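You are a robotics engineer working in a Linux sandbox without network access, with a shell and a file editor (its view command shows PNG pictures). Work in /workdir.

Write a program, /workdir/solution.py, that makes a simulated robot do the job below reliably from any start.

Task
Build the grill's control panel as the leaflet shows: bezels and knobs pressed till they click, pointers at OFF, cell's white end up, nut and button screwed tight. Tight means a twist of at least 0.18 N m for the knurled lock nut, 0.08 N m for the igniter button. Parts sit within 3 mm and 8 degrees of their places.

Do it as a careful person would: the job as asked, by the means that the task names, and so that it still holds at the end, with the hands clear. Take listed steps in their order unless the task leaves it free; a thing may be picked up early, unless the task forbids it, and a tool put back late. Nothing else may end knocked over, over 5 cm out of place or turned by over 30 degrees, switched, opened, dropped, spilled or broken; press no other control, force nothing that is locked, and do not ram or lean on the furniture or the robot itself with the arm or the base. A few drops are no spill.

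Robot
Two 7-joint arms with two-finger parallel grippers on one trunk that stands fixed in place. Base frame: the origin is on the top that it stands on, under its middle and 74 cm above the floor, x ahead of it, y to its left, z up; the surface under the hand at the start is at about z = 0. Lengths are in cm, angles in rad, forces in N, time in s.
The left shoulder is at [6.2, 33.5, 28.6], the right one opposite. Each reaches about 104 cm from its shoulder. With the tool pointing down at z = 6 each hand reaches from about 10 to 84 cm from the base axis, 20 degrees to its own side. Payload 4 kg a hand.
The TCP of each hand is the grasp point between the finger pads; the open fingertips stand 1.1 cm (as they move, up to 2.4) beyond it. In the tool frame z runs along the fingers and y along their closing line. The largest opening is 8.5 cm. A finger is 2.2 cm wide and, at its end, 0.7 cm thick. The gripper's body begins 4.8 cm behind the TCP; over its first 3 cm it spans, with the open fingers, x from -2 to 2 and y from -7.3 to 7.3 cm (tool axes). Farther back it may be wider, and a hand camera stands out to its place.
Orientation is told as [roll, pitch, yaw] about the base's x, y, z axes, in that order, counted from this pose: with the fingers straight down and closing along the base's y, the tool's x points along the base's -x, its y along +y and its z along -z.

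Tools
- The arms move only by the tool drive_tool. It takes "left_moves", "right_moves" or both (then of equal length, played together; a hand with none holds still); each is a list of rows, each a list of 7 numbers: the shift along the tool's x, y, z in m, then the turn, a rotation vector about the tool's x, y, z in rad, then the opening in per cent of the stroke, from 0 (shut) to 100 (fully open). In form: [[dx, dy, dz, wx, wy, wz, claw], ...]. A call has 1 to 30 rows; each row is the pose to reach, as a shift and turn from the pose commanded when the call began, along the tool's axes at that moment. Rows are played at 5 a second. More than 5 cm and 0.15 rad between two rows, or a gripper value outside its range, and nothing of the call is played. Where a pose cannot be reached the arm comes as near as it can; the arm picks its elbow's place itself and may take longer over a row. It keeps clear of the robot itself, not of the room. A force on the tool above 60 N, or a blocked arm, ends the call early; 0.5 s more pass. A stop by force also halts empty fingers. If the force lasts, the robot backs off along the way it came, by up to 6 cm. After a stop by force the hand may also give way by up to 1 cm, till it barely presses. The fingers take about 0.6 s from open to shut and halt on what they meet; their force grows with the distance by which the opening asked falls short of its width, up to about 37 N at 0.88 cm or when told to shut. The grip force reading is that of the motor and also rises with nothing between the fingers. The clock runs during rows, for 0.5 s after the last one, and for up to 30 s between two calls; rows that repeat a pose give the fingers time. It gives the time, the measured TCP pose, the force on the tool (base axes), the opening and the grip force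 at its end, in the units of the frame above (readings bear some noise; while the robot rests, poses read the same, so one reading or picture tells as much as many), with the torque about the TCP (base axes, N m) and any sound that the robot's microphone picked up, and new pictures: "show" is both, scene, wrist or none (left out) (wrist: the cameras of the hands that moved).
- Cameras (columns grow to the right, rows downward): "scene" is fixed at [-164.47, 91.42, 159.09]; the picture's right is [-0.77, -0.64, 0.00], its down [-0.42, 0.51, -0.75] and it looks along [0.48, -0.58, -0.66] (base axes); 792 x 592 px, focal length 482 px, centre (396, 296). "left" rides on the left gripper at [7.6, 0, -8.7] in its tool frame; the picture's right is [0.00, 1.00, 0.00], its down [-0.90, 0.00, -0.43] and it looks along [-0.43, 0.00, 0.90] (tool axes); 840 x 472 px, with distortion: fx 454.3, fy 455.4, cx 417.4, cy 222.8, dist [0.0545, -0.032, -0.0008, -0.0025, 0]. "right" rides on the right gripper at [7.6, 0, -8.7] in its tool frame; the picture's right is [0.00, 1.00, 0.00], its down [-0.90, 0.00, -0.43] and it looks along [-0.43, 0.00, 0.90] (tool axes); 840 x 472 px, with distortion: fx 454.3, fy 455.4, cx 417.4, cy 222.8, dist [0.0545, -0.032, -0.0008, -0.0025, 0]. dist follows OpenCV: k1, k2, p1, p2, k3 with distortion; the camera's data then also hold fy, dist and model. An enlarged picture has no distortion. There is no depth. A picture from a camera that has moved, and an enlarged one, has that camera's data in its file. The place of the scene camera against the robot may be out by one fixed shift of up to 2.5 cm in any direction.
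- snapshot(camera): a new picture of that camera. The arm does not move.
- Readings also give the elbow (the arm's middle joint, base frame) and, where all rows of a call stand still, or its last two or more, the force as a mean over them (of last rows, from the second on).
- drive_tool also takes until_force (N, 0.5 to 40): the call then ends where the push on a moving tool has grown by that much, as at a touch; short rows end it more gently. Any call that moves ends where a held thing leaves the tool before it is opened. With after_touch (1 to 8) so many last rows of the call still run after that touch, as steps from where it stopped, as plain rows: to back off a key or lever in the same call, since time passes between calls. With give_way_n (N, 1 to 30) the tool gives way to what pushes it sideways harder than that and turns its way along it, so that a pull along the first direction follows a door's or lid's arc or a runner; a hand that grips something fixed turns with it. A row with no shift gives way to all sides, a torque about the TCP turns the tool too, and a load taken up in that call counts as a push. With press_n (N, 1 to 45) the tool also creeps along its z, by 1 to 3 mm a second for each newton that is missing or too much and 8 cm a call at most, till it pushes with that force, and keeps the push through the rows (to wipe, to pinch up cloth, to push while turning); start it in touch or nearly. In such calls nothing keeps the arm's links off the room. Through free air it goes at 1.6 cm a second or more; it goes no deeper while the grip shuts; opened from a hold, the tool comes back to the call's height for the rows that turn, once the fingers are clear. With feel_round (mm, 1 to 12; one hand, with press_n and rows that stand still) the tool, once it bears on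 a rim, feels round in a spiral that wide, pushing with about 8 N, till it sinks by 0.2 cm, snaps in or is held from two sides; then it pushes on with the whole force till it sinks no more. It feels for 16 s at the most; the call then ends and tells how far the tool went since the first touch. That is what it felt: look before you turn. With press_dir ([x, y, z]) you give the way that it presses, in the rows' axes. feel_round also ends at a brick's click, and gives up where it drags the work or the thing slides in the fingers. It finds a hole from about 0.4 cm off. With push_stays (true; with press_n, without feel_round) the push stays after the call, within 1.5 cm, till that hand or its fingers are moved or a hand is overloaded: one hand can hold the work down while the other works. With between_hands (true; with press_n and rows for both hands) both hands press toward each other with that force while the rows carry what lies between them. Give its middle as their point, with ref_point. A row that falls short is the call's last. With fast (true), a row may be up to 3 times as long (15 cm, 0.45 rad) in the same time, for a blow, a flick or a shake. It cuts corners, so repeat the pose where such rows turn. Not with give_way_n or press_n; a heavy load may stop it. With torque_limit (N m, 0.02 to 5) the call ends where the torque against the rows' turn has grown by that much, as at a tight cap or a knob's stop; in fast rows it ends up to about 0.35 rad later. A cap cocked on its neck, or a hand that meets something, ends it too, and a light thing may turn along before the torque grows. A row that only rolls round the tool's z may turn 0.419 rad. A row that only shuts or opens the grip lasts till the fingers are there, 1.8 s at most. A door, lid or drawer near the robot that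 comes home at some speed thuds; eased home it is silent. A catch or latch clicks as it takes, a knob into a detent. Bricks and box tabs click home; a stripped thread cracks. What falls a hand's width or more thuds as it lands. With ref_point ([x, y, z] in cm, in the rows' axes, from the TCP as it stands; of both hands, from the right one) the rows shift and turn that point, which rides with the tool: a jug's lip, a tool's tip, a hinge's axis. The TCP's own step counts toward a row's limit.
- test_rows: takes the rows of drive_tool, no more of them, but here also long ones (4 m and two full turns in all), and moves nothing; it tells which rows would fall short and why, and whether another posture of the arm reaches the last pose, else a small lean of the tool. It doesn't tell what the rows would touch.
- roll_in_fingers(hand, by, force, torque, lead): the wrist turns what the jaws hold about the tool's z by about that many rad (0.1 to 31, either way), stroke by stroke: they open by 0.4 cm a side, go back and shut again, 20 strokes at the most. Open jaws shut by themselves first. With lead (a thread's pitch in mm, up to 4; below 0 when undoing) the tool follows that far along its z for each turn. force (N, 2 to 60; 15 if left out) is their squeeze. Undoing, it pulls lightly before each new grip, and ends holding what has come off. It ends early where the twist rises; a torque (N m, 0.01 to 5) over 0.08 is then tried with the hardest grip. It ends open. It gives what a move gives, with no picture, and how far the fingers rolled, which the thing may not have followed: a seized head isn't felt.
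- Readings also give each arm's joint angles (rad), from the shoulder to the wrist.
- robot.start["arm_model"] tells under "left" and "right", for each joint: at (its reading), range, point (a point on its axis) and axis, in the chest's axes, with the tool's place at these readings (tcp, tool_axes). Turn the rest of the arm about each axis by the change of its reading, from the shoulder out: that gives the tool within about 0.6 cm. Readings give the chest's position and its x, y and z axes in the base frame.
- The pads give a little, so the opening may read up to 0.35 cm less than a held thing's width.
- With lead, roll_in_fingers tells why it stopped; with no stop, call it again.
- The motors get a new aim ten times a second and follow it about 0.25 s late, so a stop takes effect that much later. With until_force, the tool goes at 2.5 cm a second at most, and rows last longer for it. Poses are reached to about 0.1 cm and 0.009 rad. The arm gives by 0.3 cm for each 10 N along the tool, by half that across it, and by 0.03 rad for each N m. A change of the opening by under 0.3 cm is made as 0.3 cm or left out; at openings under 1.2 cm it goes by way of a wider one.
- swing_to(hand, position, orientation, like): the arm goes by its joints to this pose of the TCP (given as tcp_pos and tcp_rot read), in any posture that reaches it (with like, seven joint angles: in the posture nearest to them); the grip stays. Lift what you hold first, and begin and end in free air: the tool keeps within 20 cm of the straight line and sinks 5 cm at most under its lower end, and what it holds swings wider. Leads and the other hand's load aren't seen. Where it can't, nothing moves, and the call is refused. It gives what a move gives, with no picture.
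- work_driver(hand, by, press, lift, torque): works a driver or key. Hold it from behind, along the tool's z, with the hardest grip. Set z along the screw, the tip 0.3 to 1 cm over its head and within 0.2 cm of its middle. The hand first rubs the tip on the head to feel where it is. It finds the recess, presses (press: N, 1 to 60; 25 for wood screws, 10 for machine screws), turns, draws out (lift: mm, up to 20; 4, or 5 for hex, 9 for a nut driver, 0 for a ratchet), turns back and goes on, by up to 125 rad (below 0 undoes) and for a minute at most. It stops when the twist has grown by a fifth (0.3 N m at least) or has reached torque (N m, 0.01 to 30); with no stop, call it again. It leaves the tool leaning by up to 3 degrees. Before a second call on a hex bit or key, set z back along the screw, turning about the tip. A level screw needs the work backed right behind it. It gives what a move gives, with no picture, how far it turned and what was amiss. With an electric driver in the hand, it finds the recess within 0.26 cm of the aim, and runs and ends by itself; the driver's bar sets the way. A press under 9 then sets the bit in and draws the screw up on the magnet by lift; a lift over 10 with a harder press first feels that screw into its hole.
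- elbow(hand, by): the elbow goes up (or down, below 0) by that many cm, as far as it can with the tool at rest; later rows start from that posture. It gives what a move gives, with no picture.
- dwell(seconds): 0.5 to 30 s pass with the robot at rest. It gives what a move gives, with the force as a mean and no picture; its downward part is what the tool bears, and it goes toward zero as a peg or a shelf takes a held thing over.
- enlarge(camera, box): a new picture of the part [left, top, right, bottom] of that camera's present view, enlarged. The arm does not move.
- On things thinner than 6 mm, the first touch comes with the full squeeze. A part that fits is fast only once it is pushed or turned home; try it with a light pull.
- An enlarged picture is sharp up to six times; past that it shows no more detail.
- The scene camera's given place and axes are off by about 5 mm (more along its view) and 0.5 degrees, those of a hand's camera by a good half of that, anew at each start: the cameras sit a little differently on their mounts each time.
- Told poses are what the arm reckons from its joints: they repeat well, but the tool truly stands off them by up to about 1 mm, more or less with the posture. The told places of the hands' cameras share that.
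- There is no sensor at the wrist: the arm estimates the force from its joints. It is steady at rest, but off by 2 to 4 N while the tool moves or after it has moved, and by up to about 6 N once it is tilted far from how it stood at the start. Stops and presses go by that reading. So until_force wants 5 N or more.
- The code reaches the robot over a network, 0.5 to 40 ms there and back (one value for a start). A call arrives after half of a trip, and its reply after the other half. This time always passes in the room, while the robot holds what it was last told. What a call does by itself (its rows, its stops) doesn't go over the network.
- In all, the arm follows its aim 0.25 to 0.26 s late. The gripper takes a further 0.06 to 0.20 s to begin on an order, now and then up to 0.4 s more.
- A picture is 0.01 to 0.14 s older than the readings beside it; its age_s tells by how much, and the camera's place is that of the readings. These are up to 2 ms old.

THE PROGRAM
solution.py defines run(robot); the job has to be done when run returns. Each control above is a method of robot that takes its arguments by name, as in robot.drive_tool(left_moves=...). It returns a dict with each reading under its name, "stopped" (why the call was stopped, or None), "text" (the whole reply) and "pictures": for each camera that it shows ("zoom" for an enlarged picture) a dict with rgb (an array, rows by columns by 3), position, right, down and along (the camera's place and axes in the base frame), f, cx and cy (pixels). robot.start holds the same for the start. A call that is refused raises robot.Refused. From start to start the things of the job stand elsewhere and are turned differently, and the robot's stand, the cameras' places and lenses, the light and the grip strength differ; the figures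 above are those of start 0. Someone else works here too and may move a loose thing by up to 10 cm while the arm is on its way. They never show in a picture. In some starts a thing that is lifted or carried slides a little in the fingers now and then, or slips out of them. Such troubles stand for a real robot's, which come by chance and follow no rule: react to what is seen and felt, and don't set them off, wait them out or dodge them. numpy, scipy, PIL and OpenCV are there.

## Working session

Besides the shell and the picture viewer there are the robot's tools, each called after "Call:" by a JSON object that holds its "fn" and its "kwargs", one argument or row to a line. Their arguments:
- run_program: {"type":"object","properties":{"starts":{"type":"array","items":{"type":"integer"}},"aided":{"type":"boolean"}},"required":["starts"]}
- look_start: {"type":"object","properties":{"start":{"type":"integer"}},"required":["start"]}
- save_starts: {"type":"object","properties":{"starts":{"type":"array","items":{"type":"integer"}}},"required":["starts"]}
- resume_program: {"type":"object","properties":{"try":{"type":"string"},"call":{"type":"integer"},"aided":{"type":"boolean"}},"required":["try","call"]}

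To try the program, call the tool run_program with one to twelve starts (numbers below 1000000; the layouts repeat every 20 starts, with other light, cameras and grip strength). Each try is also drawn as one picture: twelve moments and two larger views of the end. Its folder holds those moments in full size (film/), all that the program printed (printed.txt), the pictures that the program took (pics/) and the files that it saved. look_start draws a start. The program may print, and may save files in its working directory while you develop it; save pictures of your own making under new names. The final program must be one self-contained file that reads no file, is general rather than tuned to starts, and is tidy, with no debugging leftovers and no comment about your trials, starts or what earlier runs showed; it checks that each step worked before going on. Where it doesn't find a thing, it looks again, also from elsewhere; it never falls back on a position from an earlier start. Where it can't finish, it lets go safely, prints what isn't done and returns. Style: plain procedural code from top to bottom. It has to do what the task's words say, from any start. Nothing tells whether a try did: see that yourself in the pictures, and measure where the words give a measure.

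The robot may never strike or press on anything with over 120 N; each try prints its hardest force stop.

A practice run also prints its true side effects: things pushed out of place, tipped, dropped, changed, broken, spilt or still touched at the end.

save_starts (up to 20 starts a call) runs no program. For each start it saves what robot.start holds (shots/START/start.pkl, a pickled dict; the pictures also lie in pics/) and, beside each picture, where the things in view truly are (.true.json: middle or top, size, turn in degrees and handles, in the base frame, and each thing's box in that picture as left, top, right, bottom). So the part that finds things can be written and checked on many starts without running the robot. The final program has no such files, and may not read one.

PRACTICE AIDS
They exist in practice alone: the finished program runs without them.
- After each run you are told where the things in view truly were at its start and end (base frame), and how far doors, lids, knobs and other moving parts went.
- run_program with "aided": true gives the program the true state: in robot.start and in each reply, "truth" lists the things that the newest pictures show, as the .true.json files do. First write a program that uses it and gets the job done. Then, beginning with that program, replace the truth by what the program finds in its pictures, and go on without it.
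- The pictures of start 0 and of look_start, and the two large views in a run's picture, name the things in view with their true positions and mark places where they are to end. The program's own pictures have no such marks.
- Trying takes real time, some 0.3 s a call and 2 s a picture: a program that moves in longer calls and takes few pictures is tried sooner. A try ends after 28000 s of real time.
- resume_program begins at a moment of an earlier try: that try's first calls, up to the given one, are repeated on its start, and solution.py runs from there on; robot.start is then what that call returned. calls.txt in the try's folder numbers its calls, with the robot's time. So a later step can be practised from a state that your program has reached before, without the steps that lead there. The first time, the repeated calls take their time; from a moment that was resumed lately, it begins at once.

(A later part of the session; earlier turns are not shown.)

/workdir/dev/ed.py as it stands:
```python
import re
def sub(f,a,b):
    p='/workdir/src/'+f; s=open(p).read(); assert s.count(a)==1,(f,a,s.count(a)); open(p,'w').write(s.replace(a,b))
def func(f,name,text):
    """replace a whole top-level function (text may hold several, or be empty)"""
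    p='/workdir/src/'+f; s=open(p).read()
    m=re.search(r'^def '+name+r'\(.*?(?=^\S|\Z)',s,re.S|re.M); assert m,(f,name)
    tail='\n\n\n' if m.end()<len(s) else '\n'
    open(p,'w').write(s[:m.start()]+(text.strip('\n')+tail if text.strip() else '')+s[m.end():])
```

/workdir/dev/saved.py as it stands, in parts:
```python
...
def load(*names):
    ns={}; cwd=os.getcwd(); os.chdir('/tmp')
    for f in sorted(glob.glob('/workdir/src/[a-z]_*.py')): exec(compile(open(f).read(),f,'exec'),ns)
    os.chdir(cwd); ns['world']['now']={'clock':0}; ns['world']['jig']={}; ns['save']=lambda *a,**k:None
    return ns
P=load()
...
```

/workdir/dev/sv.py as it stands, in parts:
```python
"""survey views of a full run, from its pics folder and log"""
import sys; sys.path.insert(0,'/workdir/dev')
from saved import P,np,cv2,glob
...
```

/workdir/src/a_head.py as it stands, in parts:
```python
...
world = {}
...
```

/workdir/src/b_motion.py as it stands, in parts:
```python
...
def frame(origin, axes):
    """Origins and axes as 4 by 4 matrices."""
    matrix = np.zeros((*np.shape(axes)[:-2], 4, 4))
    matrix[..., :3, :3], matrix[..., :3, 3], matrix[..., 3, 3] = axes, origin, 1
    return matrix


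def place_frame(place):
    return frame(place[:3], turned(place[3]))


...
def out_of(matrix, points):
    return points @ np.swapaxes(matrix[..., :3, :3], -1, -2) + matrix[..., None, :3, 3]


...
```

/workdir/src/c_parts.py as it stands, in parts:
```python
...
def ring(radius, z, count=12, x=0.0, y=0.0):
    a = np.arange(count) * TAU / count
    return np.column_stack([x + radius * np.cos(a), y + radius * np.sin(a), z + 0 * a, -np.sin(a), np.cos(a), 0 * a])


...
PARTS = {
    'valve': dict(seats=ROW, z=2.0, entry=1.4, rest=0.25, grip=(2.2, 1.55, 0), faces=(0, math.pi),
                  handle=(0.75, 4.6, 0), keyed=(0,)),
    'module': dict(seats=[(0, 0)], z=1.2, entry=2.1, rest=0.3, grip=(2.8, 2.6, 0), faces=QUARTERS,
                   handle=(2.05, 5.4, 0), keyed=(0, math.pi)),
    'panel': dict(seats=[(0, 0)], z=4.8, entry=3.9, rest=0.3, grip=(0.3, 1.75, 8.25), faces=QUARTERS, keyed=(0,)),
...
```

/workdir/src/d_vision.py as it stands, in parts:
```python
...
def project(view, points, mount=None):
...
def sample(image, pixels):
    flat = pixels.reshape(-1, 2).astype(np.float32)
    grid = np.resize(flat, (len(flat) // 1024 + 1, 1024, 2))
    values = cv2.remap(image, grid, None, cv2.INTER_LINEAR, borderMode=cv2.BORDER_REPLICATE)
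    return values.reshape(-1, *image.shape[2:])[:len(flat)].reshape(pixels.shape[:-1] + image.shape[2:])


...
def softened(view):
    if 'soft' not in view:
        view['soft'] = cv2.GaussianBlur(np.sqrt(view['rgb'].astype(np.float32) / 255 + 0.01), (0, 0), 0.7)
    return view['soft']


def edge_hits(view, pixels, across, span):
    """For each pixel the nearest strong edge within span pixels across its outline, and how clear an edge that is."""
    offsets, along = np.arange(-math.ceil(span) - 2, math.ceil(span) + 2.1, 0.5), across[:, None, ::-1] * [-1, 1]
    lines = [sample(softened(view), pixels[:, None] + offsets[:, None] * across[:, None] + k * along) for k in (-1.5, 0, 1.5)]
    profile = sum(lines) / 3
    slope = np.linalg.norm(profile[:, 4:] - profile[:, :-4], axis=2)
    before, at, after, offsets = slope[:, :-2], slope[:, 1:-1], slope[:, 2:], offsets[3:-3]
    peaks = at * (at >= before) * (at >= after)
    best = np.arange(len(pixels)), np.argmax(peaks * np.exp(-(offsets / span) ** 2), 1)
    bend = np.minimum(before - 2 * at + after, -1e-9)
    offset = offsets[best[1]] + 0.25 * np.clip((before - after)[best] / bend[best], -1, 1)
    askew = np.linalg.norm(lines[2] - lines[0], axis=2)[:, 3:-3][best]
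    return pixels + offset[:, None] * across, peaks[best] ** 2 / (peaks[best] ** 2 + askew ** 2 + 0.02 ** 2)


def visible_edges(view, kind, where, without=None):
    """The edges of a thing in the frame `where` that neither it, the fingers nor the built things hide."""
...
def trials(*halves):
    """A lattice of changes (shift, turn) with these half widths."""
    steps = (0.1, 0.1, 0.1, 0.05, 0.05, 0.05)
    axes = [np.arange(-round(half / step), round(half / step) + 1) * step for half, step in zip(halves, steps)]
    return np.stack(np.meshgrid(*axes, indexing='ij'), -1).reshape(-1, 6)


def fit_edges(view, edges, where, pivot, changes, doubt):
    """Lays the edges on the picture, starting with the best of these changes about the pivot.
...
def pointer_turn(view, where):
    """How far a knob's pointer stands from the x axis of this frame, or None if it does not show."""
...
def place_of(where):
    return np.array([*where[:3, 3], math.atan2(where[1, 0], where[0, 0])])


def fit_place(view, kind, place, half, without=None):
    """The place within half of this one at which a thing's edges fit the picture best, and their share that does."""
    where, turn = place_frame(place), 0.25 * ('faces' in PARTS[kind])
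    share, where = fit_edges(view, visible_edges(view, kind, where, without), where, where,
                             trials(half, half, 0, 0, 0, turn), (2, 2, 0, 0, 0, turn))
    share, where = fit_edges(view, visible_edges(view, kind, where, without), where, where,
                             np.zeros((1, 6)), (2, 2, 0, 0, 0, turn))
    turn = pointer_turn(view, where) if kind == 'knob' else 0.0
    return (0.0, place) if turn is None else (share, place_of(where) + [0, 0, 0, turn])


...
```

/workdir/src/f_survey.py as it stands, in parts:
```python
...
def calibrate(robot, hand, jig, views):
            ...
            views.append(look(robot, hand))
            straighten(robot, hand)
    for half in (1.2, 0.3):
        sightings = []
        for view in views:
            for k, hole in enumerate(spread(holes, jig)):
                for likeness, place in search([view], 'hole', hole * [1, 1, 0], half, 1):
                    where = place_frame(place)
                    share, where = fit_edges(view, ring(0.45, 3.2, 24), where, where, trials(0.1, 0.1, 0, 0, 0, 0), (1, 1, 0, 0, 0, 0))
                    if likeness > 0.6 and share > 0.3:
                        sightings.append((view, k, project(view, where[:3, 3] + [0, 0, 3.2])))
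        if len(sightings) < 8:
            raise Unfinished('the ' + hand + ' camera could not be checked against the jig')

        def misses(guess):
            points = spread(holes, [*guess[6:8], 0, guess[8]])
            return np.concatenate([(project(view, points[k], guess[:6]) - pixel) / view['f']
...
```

```bash
cd /workdir && cat src/g_work.py
```

```text
# ---------------------------------------------------------------- planning a grasp

YAWS = np.arange(24) * TAU / 24
TILTS = (0.3, -0.3, 0.5, -0.5, 0.75, -0.75)
HOVER = 9.0


def backed(pose, by):
    return np.array([*(pose[:3] - by * tool_axes(pose)[:, 2]), *pose[3:]])


def grasp_pose(place, grip, yaw, pitch):
    width, height, x = grip
    tip = spread(np.array([[x, 0, height + 1.1 * abs(math.sin(pitch))]]), place)[0]
    tip[:2] -= math.sin(pitch) * heading(yaw)
    return backed(np.array([*tip, yaw, pitch]), fingertip(width))


def as_load(thing, width, where):
    """A thing in the hand: its frame in the tool's, the pitch that holds it upright, and its turn against the tool."""
    pitch = math.atan2(where[0, 2], -where[2, 2])
    x, y, _ = tool_axes([0, 0, 0, 0, pitch]) @ where[:3, 0]
    return dict(thing=thing, width=width, frame=where, at=where[:3, 3], pitch=pitch, turn=math.atan2(y, x))


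def load_of(thing, grip, yaw, pitch):
    pose = grasp_pose(thing['place'], grip, yaw, pitch)
    return as_load(thing, grip[0], np.linalg.inv(tool_frame(pose)) @ place_frame(thing['place']))


def holding_pose(load, point, yaw):
    """The pose at which the load stands upright on this point."""
    pose = np.array([*point[:3], yaw, load['pitch']], float)
    pose[:3] -= tool_axes(pose) @ load['at']
    return pose


def seat_place(hand, kind, seat):
    jig = world['jig'][hand]
    return np.array([*spread(np.array([[*seat, PARTS[kind]['z']]]), jig)[0], jig[3]])


def seat_poses(hand, load, seat):
    """The poses that hold the load in its seat, each with its cost, best first."""
    kind = load['thing']['kind']
    place, posts, above = seat_place(hand, kind, seat), obstacles(load['thing']), PARTS[kind]['entry'] + 4
    yaws = place[3] + (np.array(PARTS[kind]['keyed']) - load['turn'] if 'keyed' in PARTS[kind] else YAWS)
    poses = [holding_pose(load, place, yaw) for yaw in yaws]
    costs = [awkwardness(hand, [pose, raised(pose, above)], load['width'] + 0.9, posts) for pose in poses]
    return [(costs[k], poses[k]) for k in np.argsort(costs) if costs[k] < math.inf]


def ways_round(kind):
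    """The tool's yaws against a part at which it can be taken for building in."""
    return np.array(PARTS[kind].get('faces', YAWS))


def seat_costs(kind, seat):
    """For each hand, what the seat costs with the part held each way round."""
    turns = ways_round(kind)
    loads = [load_of(dict(kind=kind, place=np.zeros(4)), PARTS[kind]['grip'], turn, 0) for turn in turns]
    return {hand: np.resize([min([cost for cost, _ in seat_poses(hand, load, seat)] + [math.inf])
                             for load in (loads if 'keyed' in PARTS[kind] else loads[:1])], len(turns)) for hand in SIDE}


def grasp_cost(hand, pose, width, posts):
    return awkwardness(hand, [pose, backed(pose, HOVER)], width + 1.6, posts)


def spare_poses(hand, load):
    """Poses that set the load on free bench from where it is easily built in, each with its cost, best first."""
    thing, at_seat = load['thing'], world['seat costs']
    spots, posts, grip = world['bare'][world['bare'][:, 0] > 8][::3], obstacles(thing), PARTS[thing['kind']]['grip']
    avoided = np.vstack([posts] + [(*spot, 7, 3) for _, spot in world['false']])
    aside = cdist(spots, avoided[:, :2]) - avoided[:, 3]
    costs = 8 * ramp((aside - 0.4 * np.minimum(avoided[:, 2], 22)).min(1), 7, 1) + np.where(aside.min(1) < 4, math.inf, 0)
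    costs += 0.05 * np.linalg.norm(spots - thing['place'][:2], axis=1)
    stretch = {arm: 0.4 * np.maximum(np.abs(np.linalg.norm(spots - shoulder(arm)[:2], axis=1) - 43) - 12, 0) for arm in SIDE}
    order = costs + stretch[hand] + np.min([stretch[arm] + at_seat[arm].min() for arm in SIDE], 0)
    options = []
    for _ in range(14):
        k = order.argmin()
        order[np.linalg.norm(spots - spots[k], axis=1) < 4] = math.inf
        again = {arm: np.array([grasp_cost(arm, grasp_pose([*spots[k], 0, 0], grip, yaw, 0), grip[0], posts) for yaw in YAWS])
                 for arm in SIDE}
        for yaw in YAWS:
            pose = holding_pose(load, [*spots[k], 0], yaw)
            index = np.round((yaw + load['turn'] + ways_round(thing['kind'])) / YAWS[1]).astype(int) % len(YAWS)
            later = min((again[arm][index] + at_seat[arm]).min() for arm in SIDE)
            options.append((costs[k] + grasp_cost(hand, pose, load['width'], posts) + min(later, 30), pose))
    return sorted((option for option in options if option[0] < math.inf), key=lambda option: option[0])


def grasp_options(kind):
    """Ways to take a part of this kind, best first. In a relay it is only moved to where it is easier to take."""
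    part, at_seat, options = PARTS[kind], world['seat costs'], []
    for thing in loose(kind):
        posts, place = obstacles(thing), thing['place']
        grips = [(part['grip'], place[3] + ways_round(kind), 0)] + ([(part['handle'], YAWS, 2)] if 'handle' in part else [])
        for hand, (grip, yaws, extra), pitch in itertools.product(SIDE, grips, (0, *TILTS)):
            for yaw, seat_cost in zip(yaws, itertools.cycle(at_seat[hand])):
                pose = grasp_pose(place, grip, yaw, pitch)
                cost = grasp_cost(hand, pose, grip[0], posts) + 0.3 * (hand != world['working']) + 3 * thing['failures']
                cost += 4 * sum(hand == other and np.abs(pose - tried).max() < 0.6 for other, tried in world['tried'])
                option = dict(thing=thing, hand=hand, grip=grip, yaw=yaw, pitch=pitch)
                if not extra and not pitch:
                    options.append(dict(option, cost=cost + seat_cost, relay=False))
                if kind != 'panel':
                    cost += min(at_seat[arm].min() for arm in SIDE) + 5 + 6 * thing['relays'] + extra + 3 * abs(pitch)
                    options.append(dict(option, cost=cost, relay=True))
    return sorted((option for option in options if option['cost'] < math.inf), key=lambda option: option['cost'])


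def choose(robot, kind, seat):
    """The best way to take a part that the arm can follow from the grasp to the seat."""
    world['seat costs'] = seat_costs(kind, seat)
    for option in grasp_options(kind)[:80]:
        thing, hand, grip, yaw, pitch = (option[name] for name in ('thing', 'hand', 'grip', 'yaw', 'pitch'))
        pose, load = wound(hand, grasp_pose(thing['place'], grip, yaw, pitch)), load_of(thing, grip, yaw, pitch)
        hover = backed(pose, HOVER)
        use(robot, hand, hover)
        way = route(hand, here(hand), hover, grip[0] + 1.6) + [pose, hover]
        if in_reach(robot, hand, way, grip[0] + 1.6):
            ends = spare_poses(hand, load) if option['relay'] else seat_poses(hand, load, seat)
            ends.sort(key=lambda end: end[0] + 0.3 * abs(twist(hand, end[1]) - twist(hand, pose)))
            for _, end in ends[:6]:
                end = wound(hand, end)
                if in_reach(robot, hand, way + route(hand, hover, raised(end, PARTS[kind]['entry'] + 4), grip[0], load) + [end], grip[0]):
                    log('choose', kind, seat, hand, 'at', thing['place'], 'yaw', yaw, 'pitch', pitch, 'w', grip[0], 'cost', option['cost'], 'relay' if option['relay'] else '', 'end', end)  # dev
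                    return dict(option, end=end)
    return None


# ---------------------------------------------------------------- taking and putting down

def holds(hand, load):
    return abs(reading(hand, 'opening') - load['width']) < min(0.4, 0.5 * load['width'])


def stand_still(robot, hand, opening, rows=2, **options):
    """Works the fingers, or presses, where the hand is."""
    world['opening'][hand] = opening
    return note(robot.drive_tool(**{hand + '_moves': [[0, 0, 0, 0, 0, 0, claw(opening)]] * rows}, **options))


def let_go(robot, hand, width):
    stand_still(robot, hand, width + 0.9)
    move(robot, hand, [backed(here(hand), HOVER)], width + 0.9)


def forget(thing):
    world['things'] = [other for other in world['things'] if other is not thing]


def sight(robot, hand, thing):
    """Measures a loose thing in a fresh picture. False if it does not stand as it was thought to."""
    view, kind, before = look(robot, hand), thing['kind'], thing['place']
    place = measure(view, kind, before, 2.1)
    save('sight_' + kind, view, kind=kind, guess=before, place=place)  # dev
    log('  sight', kind, place, np.array(view.get('last', (0, 0))[:2]), place is not None and versus_truth(kind, place, True))  # dev
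    if place is None:
        forget(thing)
        world['false'].append((kind, before[:2]))
        list_things(candidates([view], [kind], before * [1, 1, 0, 0], 13))
        look_again(robot, kind, before)
        return False
    thing['place'] = place
    return np.linalg.norm(place[:2] - before[:2]) < 1.5 and ('keyed' not in PARTS[kind] or abs(wrap(place[3] - before[3])) < 0.3)


def view_across(hand, place):
    """A pose from which the camera takes in the whole panel."""
    poses = [raised(grasp_pose(place, (0, 0, ROW_X), place[3] + side, 0), 21) for side in (0, math.pi)]
    return min(poses, key=lambda pose: awkwardness(hand, [pose], FULL_OPENING, obstacles()))


def take(robot, plan):
    """Grips the thing after a last look at it, and lifts it. Gives the load, or None."""
    thing, hand, grip, yaw, pitch = (plan[name] for name in ('thing', 'hand', 'grip', 'yaw', 'pitch'))
    opening, planned, large = grip[0] + 1.6, thing['place'], thing['kind'] == 'panel'
    pose = grasp_pose(planned, grip, yaw, pitch)
    world['tried'].append((hand, pose))
    if not travel(robot, hand, view_across(hand, planned) if large else backed(pose, HOVER), FULL_OPENING if large else opening):
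        return None
    if not sight(robot, hand, thing):
        return None
    yaw += wrap(thing['place'][3] - planned[3]) * ('faces' in PARTS[thing['kind']])
    pose = wound(hand, grasp_pose(thing['place'], grip, yaw, pitch))
    if large and not travel(robot, hand, backed(pose, HOVER), opening):
        return None
    pose[3] = here(hand)[3] + wrap(pose[3] - here(hand)[3])
    move(robot, hand, [backed(pose, HOVER - 1)], opening)
    if move(robot, hand, [pose], opening, step=0.8, until_force=8) and settle(robot, hand, pose, opening):
        stand_still(robot, hand, 0)
        gripped = tool_frame(pose) @ frame(into(tool_frame(pose), here(hand)[:3]) * [1, 0, 1], np.eye(3))
        load = as_load(thing, grip[0], np.linalg.inv(gripped) @ place_frame(thing['place']))
        log('  grip', reading(hand, 'opening'), reading(hand, 'grip_force'), here(hand) - pose, reading(hand, 'wrist_force'))  # dev
        if holds(hand, load):
            world['tried'].pop()
            move(robot, hand, [backed(pose, 1), backed(pose, HOVER + 4 * large)], 0, step=2.5)
            return dict(load, taken=pose)
    log('  NO GRIP', here(hand) - pose, versus_truth(thing['kind'], thing['place']))  # dev
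    thing['failures'] += 1
    let_go(robot, hand, opening - 0.9)
    return None


def as_held(view, load):
    """The load as the picture shows it to sit in the fingers; as it was gripped, if the picture leaves doubt."""
    kind, tool = load['thing']['kind'], tool_frame(view['tool'])
    where, pads = tool @ load['frame'], tool @ frame([0, 0, fingertip(load['width']) - 1], np.eye(3))
    edges, slides = visible_edges(view, kind, where), trials(0.7, 0, 0.7, 0, 0.3, 0) + [0, 0, 0.4, 0, 0, 0]
    share, found = fit_edges(view, edges, where, pads, trials(0.2, 0, 0, 0, 0, 0), (0.3, 0.1, 0.05, 0.02, 0.005, 0.01))
    _, slid = fit_edges(view, edges, where, pads, slides, (2, 0.1, 2, 0.02, 1, 0.01))
    rival, slid = fit_edges(view, visible_edges(view, kind, slid), slid, pads, np.zeros((1, 6)), (1, 0.1, 1, 0.02, 0.5, 0.01))
    view['last'] = (share, rival, into(tool, slid[:3, 3]) - load['at'], as_load(0, 0, np.linalg.inv(tool) @ slid)['pitch'] - load['pitch'])  # dev
    if rival > share + 0.1:
        share, found = rival, slid
    turn = pointer_turn(view, found) if kind == 'knob' else 0.0
    held = as_load(load['thing'], load['width'], np.linalg.inv(tool) @ found @ place_frame([0, 0, 0, turn or 0.0]))
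    t = [true_place(t, kind) for t in world['now'].get('truth', []) if t['name'] == NAMES[kind]]  # dev
    if t: t = min(t, key=lambda q: np.linalg.norm(q[0][:3] - view['tool'][:3])); t = ('truly', into(tool, t[0][:3]) - load['at'], wrap(t[0][3] - view['tool'][3] - load['turn']), 'tilt', t[1])  # dev
    log('  held', held['at'] - load['at'], held['pitch'] - load['pitch'], wrap(held['turn'] - load['turn']), np.array(view['last'][:2]), *t)  # dev
    save('held_' + kind, view, kind=kind, load={k: v for k, v in load.items() if k != 'thing'}, jig=world['jig'])  # dev
    return held if share > 0.33 else load


def put_down(robot, hand, load, end):
    """Stands the load on the bench at the planned pose. False if it does not get there."""
    thing, point = load['thing'], end[:3] + tool_axes(end) @ load['at']
    if not (travel(robot, hand, raised(end, HOVER + 4 * (thing['kind'] == 'panel')), 0, load) and holds(hand, load)):
        return False
    held = as_held(look(robot, hand), load)
    pose = holding_pose(held, point, here(hand)[3])
    move(robot, hand, [[*pose[:2], here(hand)[2], *pose[3:]]], 0)
    move(robot, hand, [raised(pose, 1)], 0, step=1.5, until_force=10)
    if holds(hand, load):
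        move(robot, hand, [raised(pose, -0.5)], 0, step=0.2, until_force=6)
    log('  put down', here(hand) - pose)  # dev
    if not holds(hand, load) or here(hand)[2] > pose[2] + 1.0:
        world['false'].append((None, point[:2]))
        return False
    thing['place'] = np.array([*point[:2], 0, pose[3] + held['turn']])
    let_go(robot, hand, load['width'])
    return True


def set_aside(robot, hand, load, end):
    """Empties the hand: at the planned pose, or else on other free bench. Looks for a load that has slipped out."""
    thing = load['thing']
    for attempt in range(4):
        if not holds(hand, load):
            log('  DROPPED', thing['kind'], here(hand), world['heard'][-1:])  # dev
            forget(thing)
            move(robot, hand, [raised(here(hand), 3), raised(here(hand), max(3, 26 - here(hand)[2]))], reading(hand, 'opening'))
            stand_still(robot, hand, FULL_OPENING)
            view = look(robot, hand)
            save('dropped_' + thing['kind'], view, kind=thing['kind'], things=[dict(t) for t in world['things']]); log('  truth', [(t['centre'], t['yaw'], t['tilt']) for t in world['now'].get('truth', []) if t['name'] == NAMES[thing['kind']]])  # dev
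            list_things(candidates([view], [thing['kind']], here(hand)[:4] * [1, 1, 0, 0], 18))
            look_again(robot, thing['kind'], here(hand))
            return
        if attempt:
            spare = [pose for _, pose in spare_poses(hand, load) if thing['kind'] != 'panel']
            end = next((pose for pose in spare[:12] if in_reach(robot, hand, route(hand, here(hand), pose, 0, load), 0)), load['taken'])
        if put_down(robot, hand, load, end):
            return
    move(robot, hand, [raised(here(hand), 1 - here(hand)[2])], 0, step=0.5, until_force=6)
    let_go(robot, hand, load['width'])
    raise Unfinished('a ' + thing['kind'] + ' could not be set down')


# ---------------------------------------------------------------- building in

TIGHT = {'nut': 0.26, 'button': 0.14}
CLICKED = ('bezel', 'knob')


def lower_in(robot, hand, load, pose):
    """Lowers the load into its seat, feeling for it if it stands on the rim. True once it is down."""
    part = PARTS[load['thing']['kind']]
    above = raised(pose, part['entry'] + 0.5)
    move(robot, hand, [[*pose[:2], here(hand)[2], *pose[3:]]], 0)
    if not (move(robot, hand, [above], 0, step=1.0, until_force=10) and settle(robot, hand, above, 0) and holds(hand, load)):
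        log('  NOT ABOVE', here(hand) - above)  # dev
        return False
    move(robot, hand, [raised(pose, -0.3)], 0, step=0.25, until_force=6)
    log('  lowered', here(hand) - pose, reading(hand, 'wrist_force'))  # dev
    for options in ({}, {'feel_round': 4}):
        if here(hand)[2] - pose[2] > part['rest'] and holds(hand, load):
            stand_still(robot, hand, 0, rows=8, press_n=10, **options)
            log('  pressed', options, here(hand) - pose, reading(hand, 'wrist_force'), (world['now']['stopped'] or '')[28:90])  # dev
    return here(hand)[2] - pose[2] < part['rest'] and holds(hand, load)


def screw_tight(robot, hand, load, place):
    """Screws on the nut or the button from a grip on the neck's axis. True if it ran down its thread and is tight."""
    kind, foot = load['thing']['kind'], here(hand)[:3] + tool_axes(here(hand)) @ load['at']
    stand_still(robot, hand, load['width'] + 0.9)
    settle(robot, hand, grasp_pose([*place[:2], foot[2], 0], PARTS[kind]['grip'], here(hand)[3], 0), load['width'] + 0.9)
    for _ in range(2):
        stand_still(robot, hand, 0)
        stand_still(robot, hand, 0, rows=6, press_n=6)
        rolled, stopped = 0.0, None
        while not stopped and rolled < 60:
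            reply = note(robot.roll_in_fingers(hand=hand, by=20, lead=2, torque=TIGHT[kind]))
            rolled, stopped = rolled + max(reply['fingers rolled'], 1), reply['stopped']
            log('  rolled', reply['fingers rolled'], reply['stopped'], here(hand))  # dev
        if rolled > 10:
            return 'twist' in (stopped or '')
        note(robot.roll_in_fingers(hand=hand, by=-rolled - 1, lead=-2))
    return False


def click_home(robot, hand, load):
    """Presses a bezel or knob till it clicks: first in the grip, then on its top."""
    kind, heard, pose = load['thing']['kind'], len(world['heard']), here(hand)
    for force in (14, 22):
        if len(world['heard']) == heard:
            stand_still(robot, hand, 0, rows=6, press_n=force)
            log('  press', force, here(hand) - pose)  # dev
    if len(world['heard']) == heard:
        top, opening = (3.2, 0) if kind == 'knob' else (1.3, 4.4)
        top = pose[2] + (tool_axes(pose) @ load['at'])[2] + top + fingertip(opening)
        stand_still(robot, hand, load['width'] + 0.9)
        move(robot, hand, [[*pose[:2], top + 2.5, pose[3], 0]], load['width'] + 0.9, step=5)
        settle(robot, hand, np.array([*pose[:2], top + 1.5, pose[3], 0]), world['opening'][hand])
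        stand_still(robot, hand, opening)
        move(robot, hand, [[*pose[:2], top - 0.8, pose[3], 0]], opening, step=0.25, until_force=6)
        log('  on top', here(hand)[2] - top)  # dev
        for force in (30, 38, 45):
            if len(world['heard']) == heard:
                stand_still(robot, hand, opening, rows=8, press_n=force)
                log('  press top', force, here(hand)[2] - top)  # dev
        for _ in range(2):
            move(robot, hand, [[*pose[:2], top + 3, pose[3], 0]], opening, step=5)
    return len(world['heard']) > heard


def seen_seated(robot, hand, thing, place):
    """Whether a picture, from here or from the side, shows the part in its seat."""
    start = here(hand)
    for aside in (0, 4, -3):
        if aside:
            pose = raised(start, 5) + [*aside * heading(start[3]), 0, 0, 0]
            if not in_reach(robot, hand, [pose], FULL_OPENING) or gaps(hand_balls(FULL_OPENING), pose, obstacles()).min() < 1:
                continue
            move(robot, hand, [pose], FULL_OPENING)
        view = look(robot, hand)
        share, found = fit_place(view, thing['kind'], place, 0.3, thing)
        miss = np.abs(found - place)
        save('built_' + thing['kind'], view, kind=thing['kind'], place=place, things=[dict(t) for t in world['things']]); log('  seated', thing['kind'], share, found - place, versus_truth(thing['kind'], place, True))  # dev
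        if share > (0.3 if thing['kind'] == 'bezel' else 0.45) and miss[:2].max() < 0.35 and abs(wrap(miss[3])) < 0.12:
            return True
    return False


def build_in(robot, hand, load, seat, end):
    """Carries the load to its seat and makes it fast there. False if it is still in the hand, or has slipped out."""
    thing, kind = load['thing'], load['thing']['kind']
    part, place = PARTS[kind], seat_place(hand, kind, seat)
    if not (travel(robot, hand, raised(end, part['entry'] + 4), 0, load) and holds(hand, load)):
        return False
    held, yaw = as_held(look(robot, hand), load), here(hand)[3]
    if abs(held['pitch']) > 0.035 or np.abs(held['at'] - load['at']).max() > 0.55:
        log('  SLID')  # dev
        return False
    if 'keyed' in part:
        turn = min(part['keyed'], key=lambda turn: abs(wrap(place[3] + turn - held['turn'] - yaw)))
        place, yaw = place + [0, 0, 0, turn], yaw + wrap(place[3] + turn - held['turn'] - yaw)
    if not lower_in(robot, hand, held, holding_pose(held, place, yaw)):
        if holds(hand, load):
            move(robot, hand, [raised(here(hand), 3), raised(here(hand), HOVER)], 0, step=1.5)
        return False
    fast = screw_tight(robot, hand, held, place) if kind in TIGHT else click_home(robot, hand, held) if kind in CLICKED else True
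    let_go(robot, hand, max(load['width'], reading(hand, 'opening') - 0.9))
    thing['place'], thing['built'] = place, True
    if not fast:
        raise Unfinished('a ' + kind + ' is in its seat but not fast')
    if not seen_seated(robot, hand, thing, place):
        log('  NOT SEEN SEATED')  # dev
    return True


def fill(robot, kind, seat):
    """Builds one part of this kind into this seat."""
    searches = 0
    for _ in range(12):
        if not loose(kind):
            if searches == 2:
                break
            searches += 1
            look_again(robot, kind)
        plan = choose(robot, kind, seat)
        if plan is None:
            log('  NO PLAN', [t['place'].round(1).tolist() for t in loose(kind)])  # dev
            world['false'] = [(kind, thing['place'][:2]) for thing in loose(kind)]
            for thing in loose(kind):
                forget(thing)
            continue
        load = take(robot, plan)
        if load and not plan['relay'] and build_in(robot, plan['hand'], load, seat, plan['end']):
            return
        if load:
            plan['thing']['relays'] += plan['relay']
            set_aside(robot, plan['hand'], load, plan['end'] if plan['relay'] else load['taken'])
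    raise Unfinished('no ' + kind + ' could be found and built in')


def run(robot):
    world.update(now={}, heard=[], wood={}, jig={}, working=None, things=[], posts=np.zeros((0, 4)), false=[], tried=[],
                 mount={hand: np.zeros(6) for hand in SIDE}, opening={hand: FULL_OPENING for hand in SIDE})
    note(robot.start)
    world['shoulders'] = {hand: np.array(robot.start['arm_model'][hand]['point'][0]) * [1, 1, 0] + robot.start['chest position']
                          for hand in SIDE}
    steps = [(kind, seat) for kind, part in PARTS.items() for seat in part['seats']]
    try:
        survey(robot)
        while steps:
            fill(robot, *steps[0])
            steps.pop(0)
    except (Unfinished, robot.Refused) as why:
        print('Stopped:', why)
        print('Not done:', ', '.join(kind for kind, _ in steps))
    except Exception: import traceback; log(traceback.format_exc()); print('CRASH')  # dev
    if world['working']:
        park(robot, world['working'])
    log('END', len(steps), 'left')  # dev
```

```bash
cd /workdir && cat dev/saved.py dev/exp_drop.py && ls runs/023_start0/*.pkl | xargs -n1 basename | tr '\n' ' '; nproc; free -m | head -2
```

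```text
import pickle, glob, numpy as np, cv2, os, sys, math
def load(*names):
    ns={}; cwd=os.getcwd(); os.chdir('/tmp')
    for f in sorted(glob.glob('/workdir/src/[a-z]_*.py')): exec(compile(open(f).read(),f,'exec'),ns)
    os.chdir(cwd); ns['world']['now']={'clock':0}; ns['world']['jig']={}; ns['save']=lambda *a,**k:None
    return ns
P=load()
def view(f):
    v=pickle.load(open(f,'rb')); v['rgb']=cv2.imdecode(v['rgb'],1); v['file']=f
    use(v); return v
def use(v):
    P['world'].update(mount=v['mount'],wood=v['wood']); P['world']['now']['truth']=v['truth'] or []
def files(tag,runs='0*'): return sorted(glob.glob(f'/workdir/runs/{runs}/v*_{tag}.pkl'))
def true(v,kind,near):
    t=[P['true_place'](t,kind) for t in v['truth'] or [] if t['name']==P['NAMES'][kind]]
    if not t: return None
    p,tilt=min(t,key=lambda q:np.linalg.norm(q[0][:2]-near[:2]))
    return (p,tilt)
def crop(v,pts,scale=3,pad=20,draw=True,centre=None):
    uv=P['project'](v,pts[:,:3]); a=np.maximum(uv.min(0)-pad,0).astype(int); b=np.minimum(uv.max(0)+pad,v['rgb'].shape[1::-1]).astype(int)
    im=cv2.resize(v['rgb'][a[1]:b[1],a[0]:b[0],::-1],None,fx=scale,fy=scale,interpolation=cv2.INTER_CUBIC)
    im=(255*(im/255)**0.7).astype(np.uint8)
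    if draw:
        for u,w in (uv-a+0.5)*scale-0.5: cv2.circle(im,(int(u*16),int(w*16)),20,(0,255,0),-1,cv2.LINE_AA,4)
    return im
def tile(ims,name,cols=4,size=300):
    out=[]
    for im in ims:
        s=size/max(im.shape[:2]); im=cv2.resize(im,None,fx=s,fy=s,interpolation=cv2.INTER_AREA)
        c=np.zeros((size,size,3),np.uint8); c[:im.shape[0],:im.shape[1]]=im[:size,:size]; out.append(c)
    while len(out)%cols: out.append(np.zeros((size,size,3),np.uint8))
    cv2.imwrite(name,np.vstack([np.hstack(out[i:i+cols]) for i in range(0,len(out),cols)]))
def held_outline(v,outline,load=None):
    l=load or v['load']; axes=P['tool_axes'](v['tool'])
    return P['moved'](outline,np.array([*(v['tool'][:3]+axes@l['at']),l['turn']]),axes@P['tool_axes']([0,0,0,0,l['pitch']]).T)


# ---- experiment: drop parts on their way and record how they lie
def drop_one(robot, kind, seat, rng):
    plan = choose(robot, kind, seat)
    if not plan: return
    load = take(robot, plan); hand = plan['hand']
    if not load: return
    before = [t['centre'] for t in TRUTH.values() if t['name'] == NAMES[kind]]
    steps = in_steps(here(hand), route(hand, here(hand), raised(plan['end'], PARTS[kind]['entry'] + 4), 0, load), 3.5)
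    k = int(rng.integers(len(steps) + 1)); steps = (steps + [steps[-1]] * 4)[:k + 4]
    if k > 24: move(robot, hand, steps[:k - 10], 0); steps = steps[k - 10:]; k = 10
    rows = rows_to(hand, steps, 0)
    for row in rows[hand + '_moves'][k:]: row[6] = claw(load['width'] + 0.5)
    try: note(robot.drive_tool(**rows))
    except robot.Refused as why: log(why); stand_still(robot, hand, load['width'] + 0.5)
    at = steps[min(k + 1, len(steps) - 1)]; forget(load['thing'])
    move(robot, hand, [raised(here(hand), max(3, 26 - here(hand)[2]))], load['width'] + 0.5); stand_still(robot, hand, FULL_OPENING, rows=10)
    views = [look(robot, hand)]; save('dropped_' + kind, views[0], kind=kind, things=[dict(t) for t in world['things']])
    def new(): return [t for t in world['now'].get('truth', []) if t['name'] == NAMES[kind] and all(math.dist(t['centre'], c) > 0.3 for c in before)]
    found = new()
    if not found:
        ready(robot, hand); note(robot.snapshot(camera='scene')); found = new()
    if not found: look(robot, hand); found = new()
    log('RESULT', kind, 'from', at, 'jig', world['jig'][hand][:2], [(t['centre'], t['yaw'], t['tilt']) for t in found])
    if found and found[0]['centre'][2] > 0:
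        c = found[0]['centre']; TRUTH[(NAMES[kind], tuple(c))] = found[0]
        hand = min(SIDE, key=lambda h: abs(np.linalg.norm(c[:2] - shoulder(h)[:2]) - 45) + 8 * (h != hand))
        for z, tw in ((30, 2.0), (c[2] + 11, 2.0), (c[2] + 11, 3.6)):
            pose = np.array([c[0], c[1], max(z, 12), azimuth(hand, [*c, 0, 0]) + tw, 0])
            if awkwardness(hand, [pose], FULL_OPENING, obstacles()) < 20 and travel(robot, hand, pose, FULL_OPENING):
                save('fallen_' + kind, look(robot, hand), kind=kind, centre=c, things=[dict(t) for t in world['things']])
        world['posts'] = np.vstack([world['posts'], [c[0], c[1], c[2] + 2, 3]])


def run(robot):
    start = int(os.getcwd().split('start')[1]); rng = np.random.default_rng(start)
    world.update(now={}, heard=[], wood={}, jig={}, working=None, things=[], posts=np.zeros((0, 4)), false=[], tried=[],
                 mount={hand: np.zeros(6) for hand in SIDE}, opening={hand: FULL_OPENING for hand in SIDE})
    note(robot.start)
    world['shoulders'] = {hand: np.array(robot.start['arm_model'][hand]['point'][0]) * [1, 1, 0] + robot.start['chest position'] for hand in SIDE}
    survey(robot)
    pickle.dump({k: v for k, v in world.items() if k not in ('now', 'dbg')}, open('world.pkl', 'wb'))
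    for kind, part in PARTS.items():
        for seat in part['seats']:
            try:
                if kind == 'panel' or (start % 2 and kind in ('valve', 'module')): fill(robot, kind, seat)
                else: drop_one(robot, kind, seat, rng)
            except Exception: import traceback; log(traceback.format_exc())
    log('END')
map.pkl v001_sight_valve.pkl v002_dropped_valve.pkl v003_fallen_valve.pkl v004_fallen_valve.pkl v005_fallen_valve.pkl v006_sight_valve.pkl v007_dropped_valve.pkl v008_fallen_valve.pkl v009_fallen_valve.pkl v010_fallen_valve.pkl v011_sight_valve.pkl v012_dropped_valve.pkl v013_fallen_valve.pkl v014_fallen_valve.pkl v015_fallen_valve.pkl v016_sight_valve.pkl v017_dropped_valve.pkl v018_fallen_valve.pkl v019_fallen_valve.pkl v020_fallen_valve.pkl v021_sight_module.pkl v022_dropped_module.pkl v023_fallen_module.pkl v024_fallen_module.pkl v025_fallen_module.pkl v026_sight_panel.pkl v027_held_panel.pkl v028_built_panel.pkl v029_sight_nut.pkl v030_dropped_nut.pkl v031_fallen_nut.pkl v032_fallen_nut.pkl v033_sight_cell.pkl v034_dropped_cell.pkl v035_fallen_cell.pkl v036_fallen_cell.pkl v037_fallen_cell.pkl v038_sight_button.pkl v039_dropped_button.pkl v040_fallen_button.pkl v041_fallen_button.pkl v042_fallen_button.pkl v043_sight_bezel.pkl v044_dropped_bezel.pkl v045_sight_bezel.pkl v046_dropped_bezel.pkl v047_sight_bezel.pkl v048_dropped_bezel.pkl v049_sight_bezel.pkl v050_dropped_bezel.pkl v051_sight_knob.pkl v052_dropped_knob.pkl v053_sight_knob.pkl v054_dropped_knob.pkl v055_sight_knob.pkl v056_dropped_knob.pkl v057_sight_knob.pkl v058_dropped_knob.pkl world.pkl 2
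               total        used        free      shared  buff/cache   available
Mem:            3984         354        3287          13         580        3630
```

```bash
cd /workdir && cp -r src bak/src_023 && cat > /tmp/e.py <<'EOF'
import sys; sys.path.insert(0,'/workdir/dev')
from ed import *
D='/workdir/src/d_vision.py'
func(D,'edge_hits','''def edge_hits(image, pixels, across, span):
    """For each pixel the nearest strong edge within span pixels across its outline, and how clear an edge that is."""
    offsets, along = np.arange(-math.ceil(span) - 2, math.ceil(span) + 2.1, 0.5), across[:, None, ::-1] * [-1, 1]
    lines = [sample(image, pixels[:, None] + offsets[:, None] * across[:, None] + k * along) for k in (-1.5, 0, 1.5)]
    profile = sum(lines) / 3
    slope = np.linalg.norm(profile[:, 4:] - profile[:, :-4], axis=2)
    before, at, after, offsets = slope[:, :-2], slope[:, 1:-1], slope[:, 2:], offsets[3:-3]
    peaks = at * (at >= before) * (at >= after)
    best = np.arange(len(pixels)), np.argmax(peaks * np.exp(-(offsets / span) ** 2), 1)
    bend = np.minimum(before - 2 * at + after, -1e-9)
    offset = offsets[best[1]] + 0.25 * np.clip((before - after)[best] / bend[best], -1, 1)
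    askew = np.linalg.norm(lines[2] - lines[0], axis=2)[:, 3:-3][best]
    return pixels + offset[:, None] * across, peaks[best] ** 2 / (peaks[best] ** 2 + askew ** 2 + 0.02 ** 2)
''')
func(D,'fit_edges','''def fit_edges(views, outlines, where, pivot, changes, doubt):
    """Lays an outline on each view, starting with the best of these changes about the pivot.

    Gives the share of the edges that the views then bear out, and the thing's frame."""
    def changed(changes):
        return pivot @ frame(changes[..., :3], Rotation.from_rotvec(changes[..., 3:]).as_matrix()) @ np.linalg.inv(pivot) @ where

    def pixels(changes, along=0.0):
        return np.concatenate([project(view, out_of(changed(changes), edges[:, :3] + along * edges[:, 3:])) + [0, k * len(view['rgb'])]
                               for k, (view, edges) in enumerate(zip(views, outlines))], -2)

    def normals(change):
        along = pixels(change, 0.01) - pixels(change)
        return along[:, ::-1] * [-1, 1] / (np.linalg.norm(along, axis=1, keepdims=True) + 1e-9)

    if sum(map(len, outlines)) < 12:
        return 0.0, where
    image, middle = np.vstack([softened(view) for view in views]), out_of(where, np.vstack(outlines)[:, :3]).mean(0)
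    scale = np.mean([view['f'] / np.linalg.norm(middle - view['position']) for view in views])
    aside, scores = max(1.2, 0.05 * scale) * normals(np.zeros(6)), []
    for some in np.array_split(changes, len(changes) // 400 + 1):
        at = pixels(some)
        slope = np.linalg.norm(sample(image, at + aside) - sample(image, at - aside), axis=-1)
        scores += list((slope / (slope + 0.08)).mean(1))
    change, stiffness = changes[np.argmax(scores)].copy(), np.diag((0.15 / (np.array(doubt) + 1e-4)) ** 2)
    for reach in (0.13, 0.1, 0.07):
        across = normals(change)
        hits, sharp = edge_hits(image, pixels(change), across, max(1.5, reach * scale))
        for _ in range(3):
            miss, *nudged = ((pixels(change + 1e-4 * np.eye(7, 6, -1)) - hits) * across).sum(-1) / scale
            slopes = (np.array(nudged) - miss) / 1e-4
            weight = sharp / (1 + (miss / (0.5 * reach)) ** 2) ** 2
            change -= np.linalg.solve(slopes * weight @ slopes.T + stiffness, slopes @ (weight * miss) + stiffness @ change)
    return float((sharp * (np.abs(miss) < max(0.05, 1 / scale))).mean()), changed(change)


def fit_shape(views, kind, where, pivot, changes, doubt, without=None):
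    """Fits a thing's visible edges, and once more with those that show where it was found."""
    for starts in (changes, np.zeros((1, 6))):
        share, found = fit_edges(views, [visible_edges(view, kind, where, without) for view in views], where, pivot, starts, doubt)
        where, pivot = found, found @ np.linalg.inv(where) @ pivot
    return share, where
''')
func(D,'fit_place','''def fit_place(view, kind, place, half, without=None):
    """The place within half of this one at which a thing's edges fit the picture best, and their share that does."""
    where, turn = place_frame(place), 0.25 * ('faces' in PARTS[kind])
    share, where = fit_shape([view], kind, where, where, trials(half, half, 0, 0, 0, turn), (2, 2, 0, 0, 0, turn), without)
    turn = pointer_turn(view, where) if kind == 'knob' else 0.0
    return (0.0, place) if turn is None else (share, place_of(where) + [0, 0, 0, turn])
''')
sub('/workdir/src/f_survey.py','fit_edges(view, ring(0.45, 3.2, 24), where, where, trials(0.1, 0.1, 0, 0, 0, 0), (1, 1, 0, 0, 0, 0))','fit_edges([view], [ring(0.45, 3.2, 24)], where, where, trials(0.1, 0.1, 0, 0, 0, 0), (1, 1, 0, 0, 0, 0))')
G='/workdir/src/g_work.py'
sub(G,'share, found = fit_edges(view, edges, where,','share, found = fit_edges([view], [edges], where,')
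sub(G,'_, slid = fit_edges(view, edges, where,','_, slid = fit_edges([view], [edges], where,')
sub(G,'rival, slid = fit_edges(view, visible_edges(view, kind, slid), slid,','rival, slid = fit_edges([view], [visible_edges(view, kind, slid)], slid,')
EOF
python3 /tmp/e.py && cat > dev/fallen.py <<'EOF'
import sys; sys.path.insert(0,'/workdir/dev')
from saved import *
def cases(kinds=None):
    out=[]
    for run in sorted(glob.glob('/workdir/runs/023_start*')):
        fs=sorted(glob.glob(run+'/v*_*.pkl')); cur=None
        for f in fs:
            tag=os.path.basename(f)[5:-4]
            if tag.startswith('dropped_'): cur=dict(kind=tag[8:],dropped=f,fallen=[],run=run); out.append(cur)
            elif tag.startswith('fallen_'): cur['fallen'].append(f)
    return [c for c in out if c['fallen'] and (kinds is None or c['kind'] in kinds)]
def setup(c):
    w=pickle.load(open(c['run']+'/world.pkl','rb')); P['world'].update({k:v for k,v in w.items() if k!='now'})
    vs=[view(f) for f in c['fallen']]; P['world']['things']=vs[0]['things']
    ts=[t for v in vs for t in v['truth'] or [] if t['name']==P['NAMES'][c['kind']]]
    t=min(ts,key=lambda t:math.dist(t['centre'],vs[0]['centre'])) if ts else None
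    return vs,t
if __name__=='__main__':
    for i,c in enumerate(cases()):
        vs,t=setup(c); print(i,c['run'][-7:],c['kind'],len(vs),t and (t['centre'],round(t['yaw']),round(t['tilt'])))
EOF
python3 dev/fallen.py
```

```text
Traceback (most recent call last):
  File "/tmp/e.py", line 4, in <module>
    func(D,'edge_hits','''def edge_hits(image, pixels, across, span):
    ~~~~^^^^^^^^^^^^^^^^^^^^^^^^^^^^^^^^^^^^^^^^^^^^^^^^^^^^^^^^^^^^^
  File "/workdir/dev/ed.py", line 6, in func
    p='/workdir/src/'+f; s=open(p).read()
                           ~~~~^^^
FileNotFoundError: [Errno 2] No such file or directory: '/workdir/src//workdir/src/d_vision.py'
python3.13: can't open file '/workdir/dev/fallen.py': [Errno 2] No such file or directory
```

```bash
cd /workdir && sed -i "s#/workdir/src/##g" /tmp/e.py && python3 /tmp/e.py && cat > dev/fallen.py <<'EOF'
import sys; sys.path.insert(0,'/workdir/dev')
from saved import *
def cases(kinds=None):
    out=[]
    for run in sorted(glob.glob('/workdir/runs/023_start*')):
        fs=sorted(glob.glob(run+'/v*_*.pkl')); cur=None
        for f in fs:
            tag=os.path.basename(f)[5:-4]
            if tag.startswith('dropped_'): cur=dict(kind=tag[8:],dropped=f,fallen=[],run=run); out.append(cur)
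            elif tag.startswith('fallen_'): cur['fallen'].append(f)
    return [c for c in out if c['fallen'] and (kinds is None or c['kind'] in kinds)]
def setup(c):
    w=pickle.load(open(c['run']+'/world.pkl','rb')); P['world'].update({k:v for k,v in w.items() if k!='now'})
    vs=[view(f) for f in c['fallen']]; P['world']['things']=vs[0]['things']
    ts=[t for v in vs for t in v['truth'] or [] if t['name']==P['NAMES'][c['kind']]]
    t=min(ts,key=lambda t:math.dist(t['centre'],vs[0]['centre'])) if ts else None
    return vs,t
if __name__=='__main__':
    for i,c in enumerate(cases()):
        vs,t=setup(c); print(i,c['run'][-7:],c['kind'],len(vs),t and (t['centre'],round(t['yaw']),round(t['tilt'])))
EOF
python3 dev/fallen.py
```

```text
0 _start0 valve 3 ([43.7, 30.0, 2.6], -82, 90)
1 _start0 valve 3 ([20.9, 17.0, 1.1], 64, 90)
2 _start0 valve 3 ([44.5, 28.0, 2.8], 40, 106)
3 _start0 valve 3 ([21.2, 17.4, 1.1], 61, 90)
4 _start0 module 3 ([37.1, 44.8, 1.4], -159, 90)
5 _start0 nut 2 ([62.9, 47.6, 0.5], 54, 180)
6 _start0 cell 3 ([32.0, 43.3, 0.7], -4, 90)
7 _start0 button 3 ([62.9, 51.4, 1.3], -1, 180)
8 start10 valve 3 ([19.6, 27.7, 1.1], -96, 90)
9 start10 valve 3 ([43.7, 25.8, 2.6], 141, 90)
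10 start10 valve 1 ([22.5, 41.2, 1.4], 98, 84)
11 start10 valve 3 ([10.4, 17.6, 3.2], 50, 0)
12 start10 module 3 ([19.6, 20.8, 1.4], 34, 90)
13 start10 cell 3 ([27.2, 19.4, 7.0], 39, 90)
14 start10 button 3 ([44.3, 26.8, 1.3], -161, 0)
15 start10 bezel 3 ([29.6, 21.0, 7.2], -94, 14)
16 start10 bezel 3 ([38.1, -10.2, 1.0], -30, 14)
17 start12 valve 3 ([13.7, 10.7, 1.1], 149, 90)
18 start12 valve 3 ([20.6, 22.0, 2.3], 127, 90)
19 start12 valve 3 ([46.0, 36.7, 1.1], -89, 90)
20 start12 valve 3 ([18.5, 91.6, 1.1], 91, 90)
21 start12 module 1 ([4.3, 21.3, 1.4], 38, 90)
22 start12 nut 3 ([50.5, 28.1, 0.5], 42, 0)
23 start12 cell 3 ([35.9, 37.1, 0.7], 80, 90)
24 start12 button 3 ([46.4, 40.7, 1.5], 45, 127)
25 _start4 valve 3 ([38.5, 9.5, 2.6], -162, 90)
26 _start4 valve 3 ([36.3, 4.0, 2.5], 180, 92)
27 _start4 valve 3 ([21.7, 17.0, 1.4], 1, 84)
28 _start4 valve 3 ([23.5, 76.7, 2.6], 39, 90)
29 _start4 module 3 ([26.6, 5.6, 3.8], -180, 79)
30 _start4 nut 3 ([27.1, -1.0, 7.3], -96, 4)
31 _start4 bezel 3 ([29.9, 17.5, 7.0], -29, 4)
32 _start4 bezel 3 ([49.5, -30.0, 0.7], -59, 0)
33 _start4 bezel 3 ([37.9, -44.3, 0.7], -79, 0)
34 _start4 bezel 3 ([31.2, -37.1, 0.7], -125, 0)
35 _start4 knob 3 ([45.2, -29.4, 2.3], 122, 24)
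36 _start4 knob 1 ([59.8, -24.0, 1.6], -164, 180)
37 _start4 knob 3 ([32.2, -19.7, 8.0], -120, 4)
38 _start4 knob 3 ([50.1, -45.3, 1.6], -107, 0)
39 _start6 valve 3 ([43.5, 5.8, 4.1], 180, 90)
40 _start6 valve 3 ([30.3, 10.4, 6.4], -153, 0)
41 _start6 valve 3 ([37.1, 4.7, 1.8], -1, 77)
42 _start6 valve 3 ([9.4, 13.2, 1.1], -19, 90)
43 _start6 module 3 ([27.1, -4.7, 4.4], 90, 68)
44 _start6 nut 3 ([42.2, 10.5, 0.5], -124, 0)
45 _start6 cell 3 ([34.2, 6.1, 8.5], -88, 63)
46 _start6 bezel 3 ([48.4, -17.0, 0.7], -18, 0)
47 _start6 bezel 3 ([37.8, -13.3, 1.3], 10, 22)
48 _start6 bezel 3 ([30.1, -14.6, 7.1], 79, 4)
49 _start6 bezel 3 ([25.6, -37.5, 0.7], -155, 0)
50 _start6 knob 3 ([46.0, -7.2, 2.3], -79, 96)
51 _start6 knob 3 ([49.5, -26.5, 1.6], 173, 0)
52 _start6 knob 3 ([15.7, -14.2, 1.6], -162, 180)
53 _start6 knob 3 ([31.9, -34.5, 1.6], 92, 180)
```

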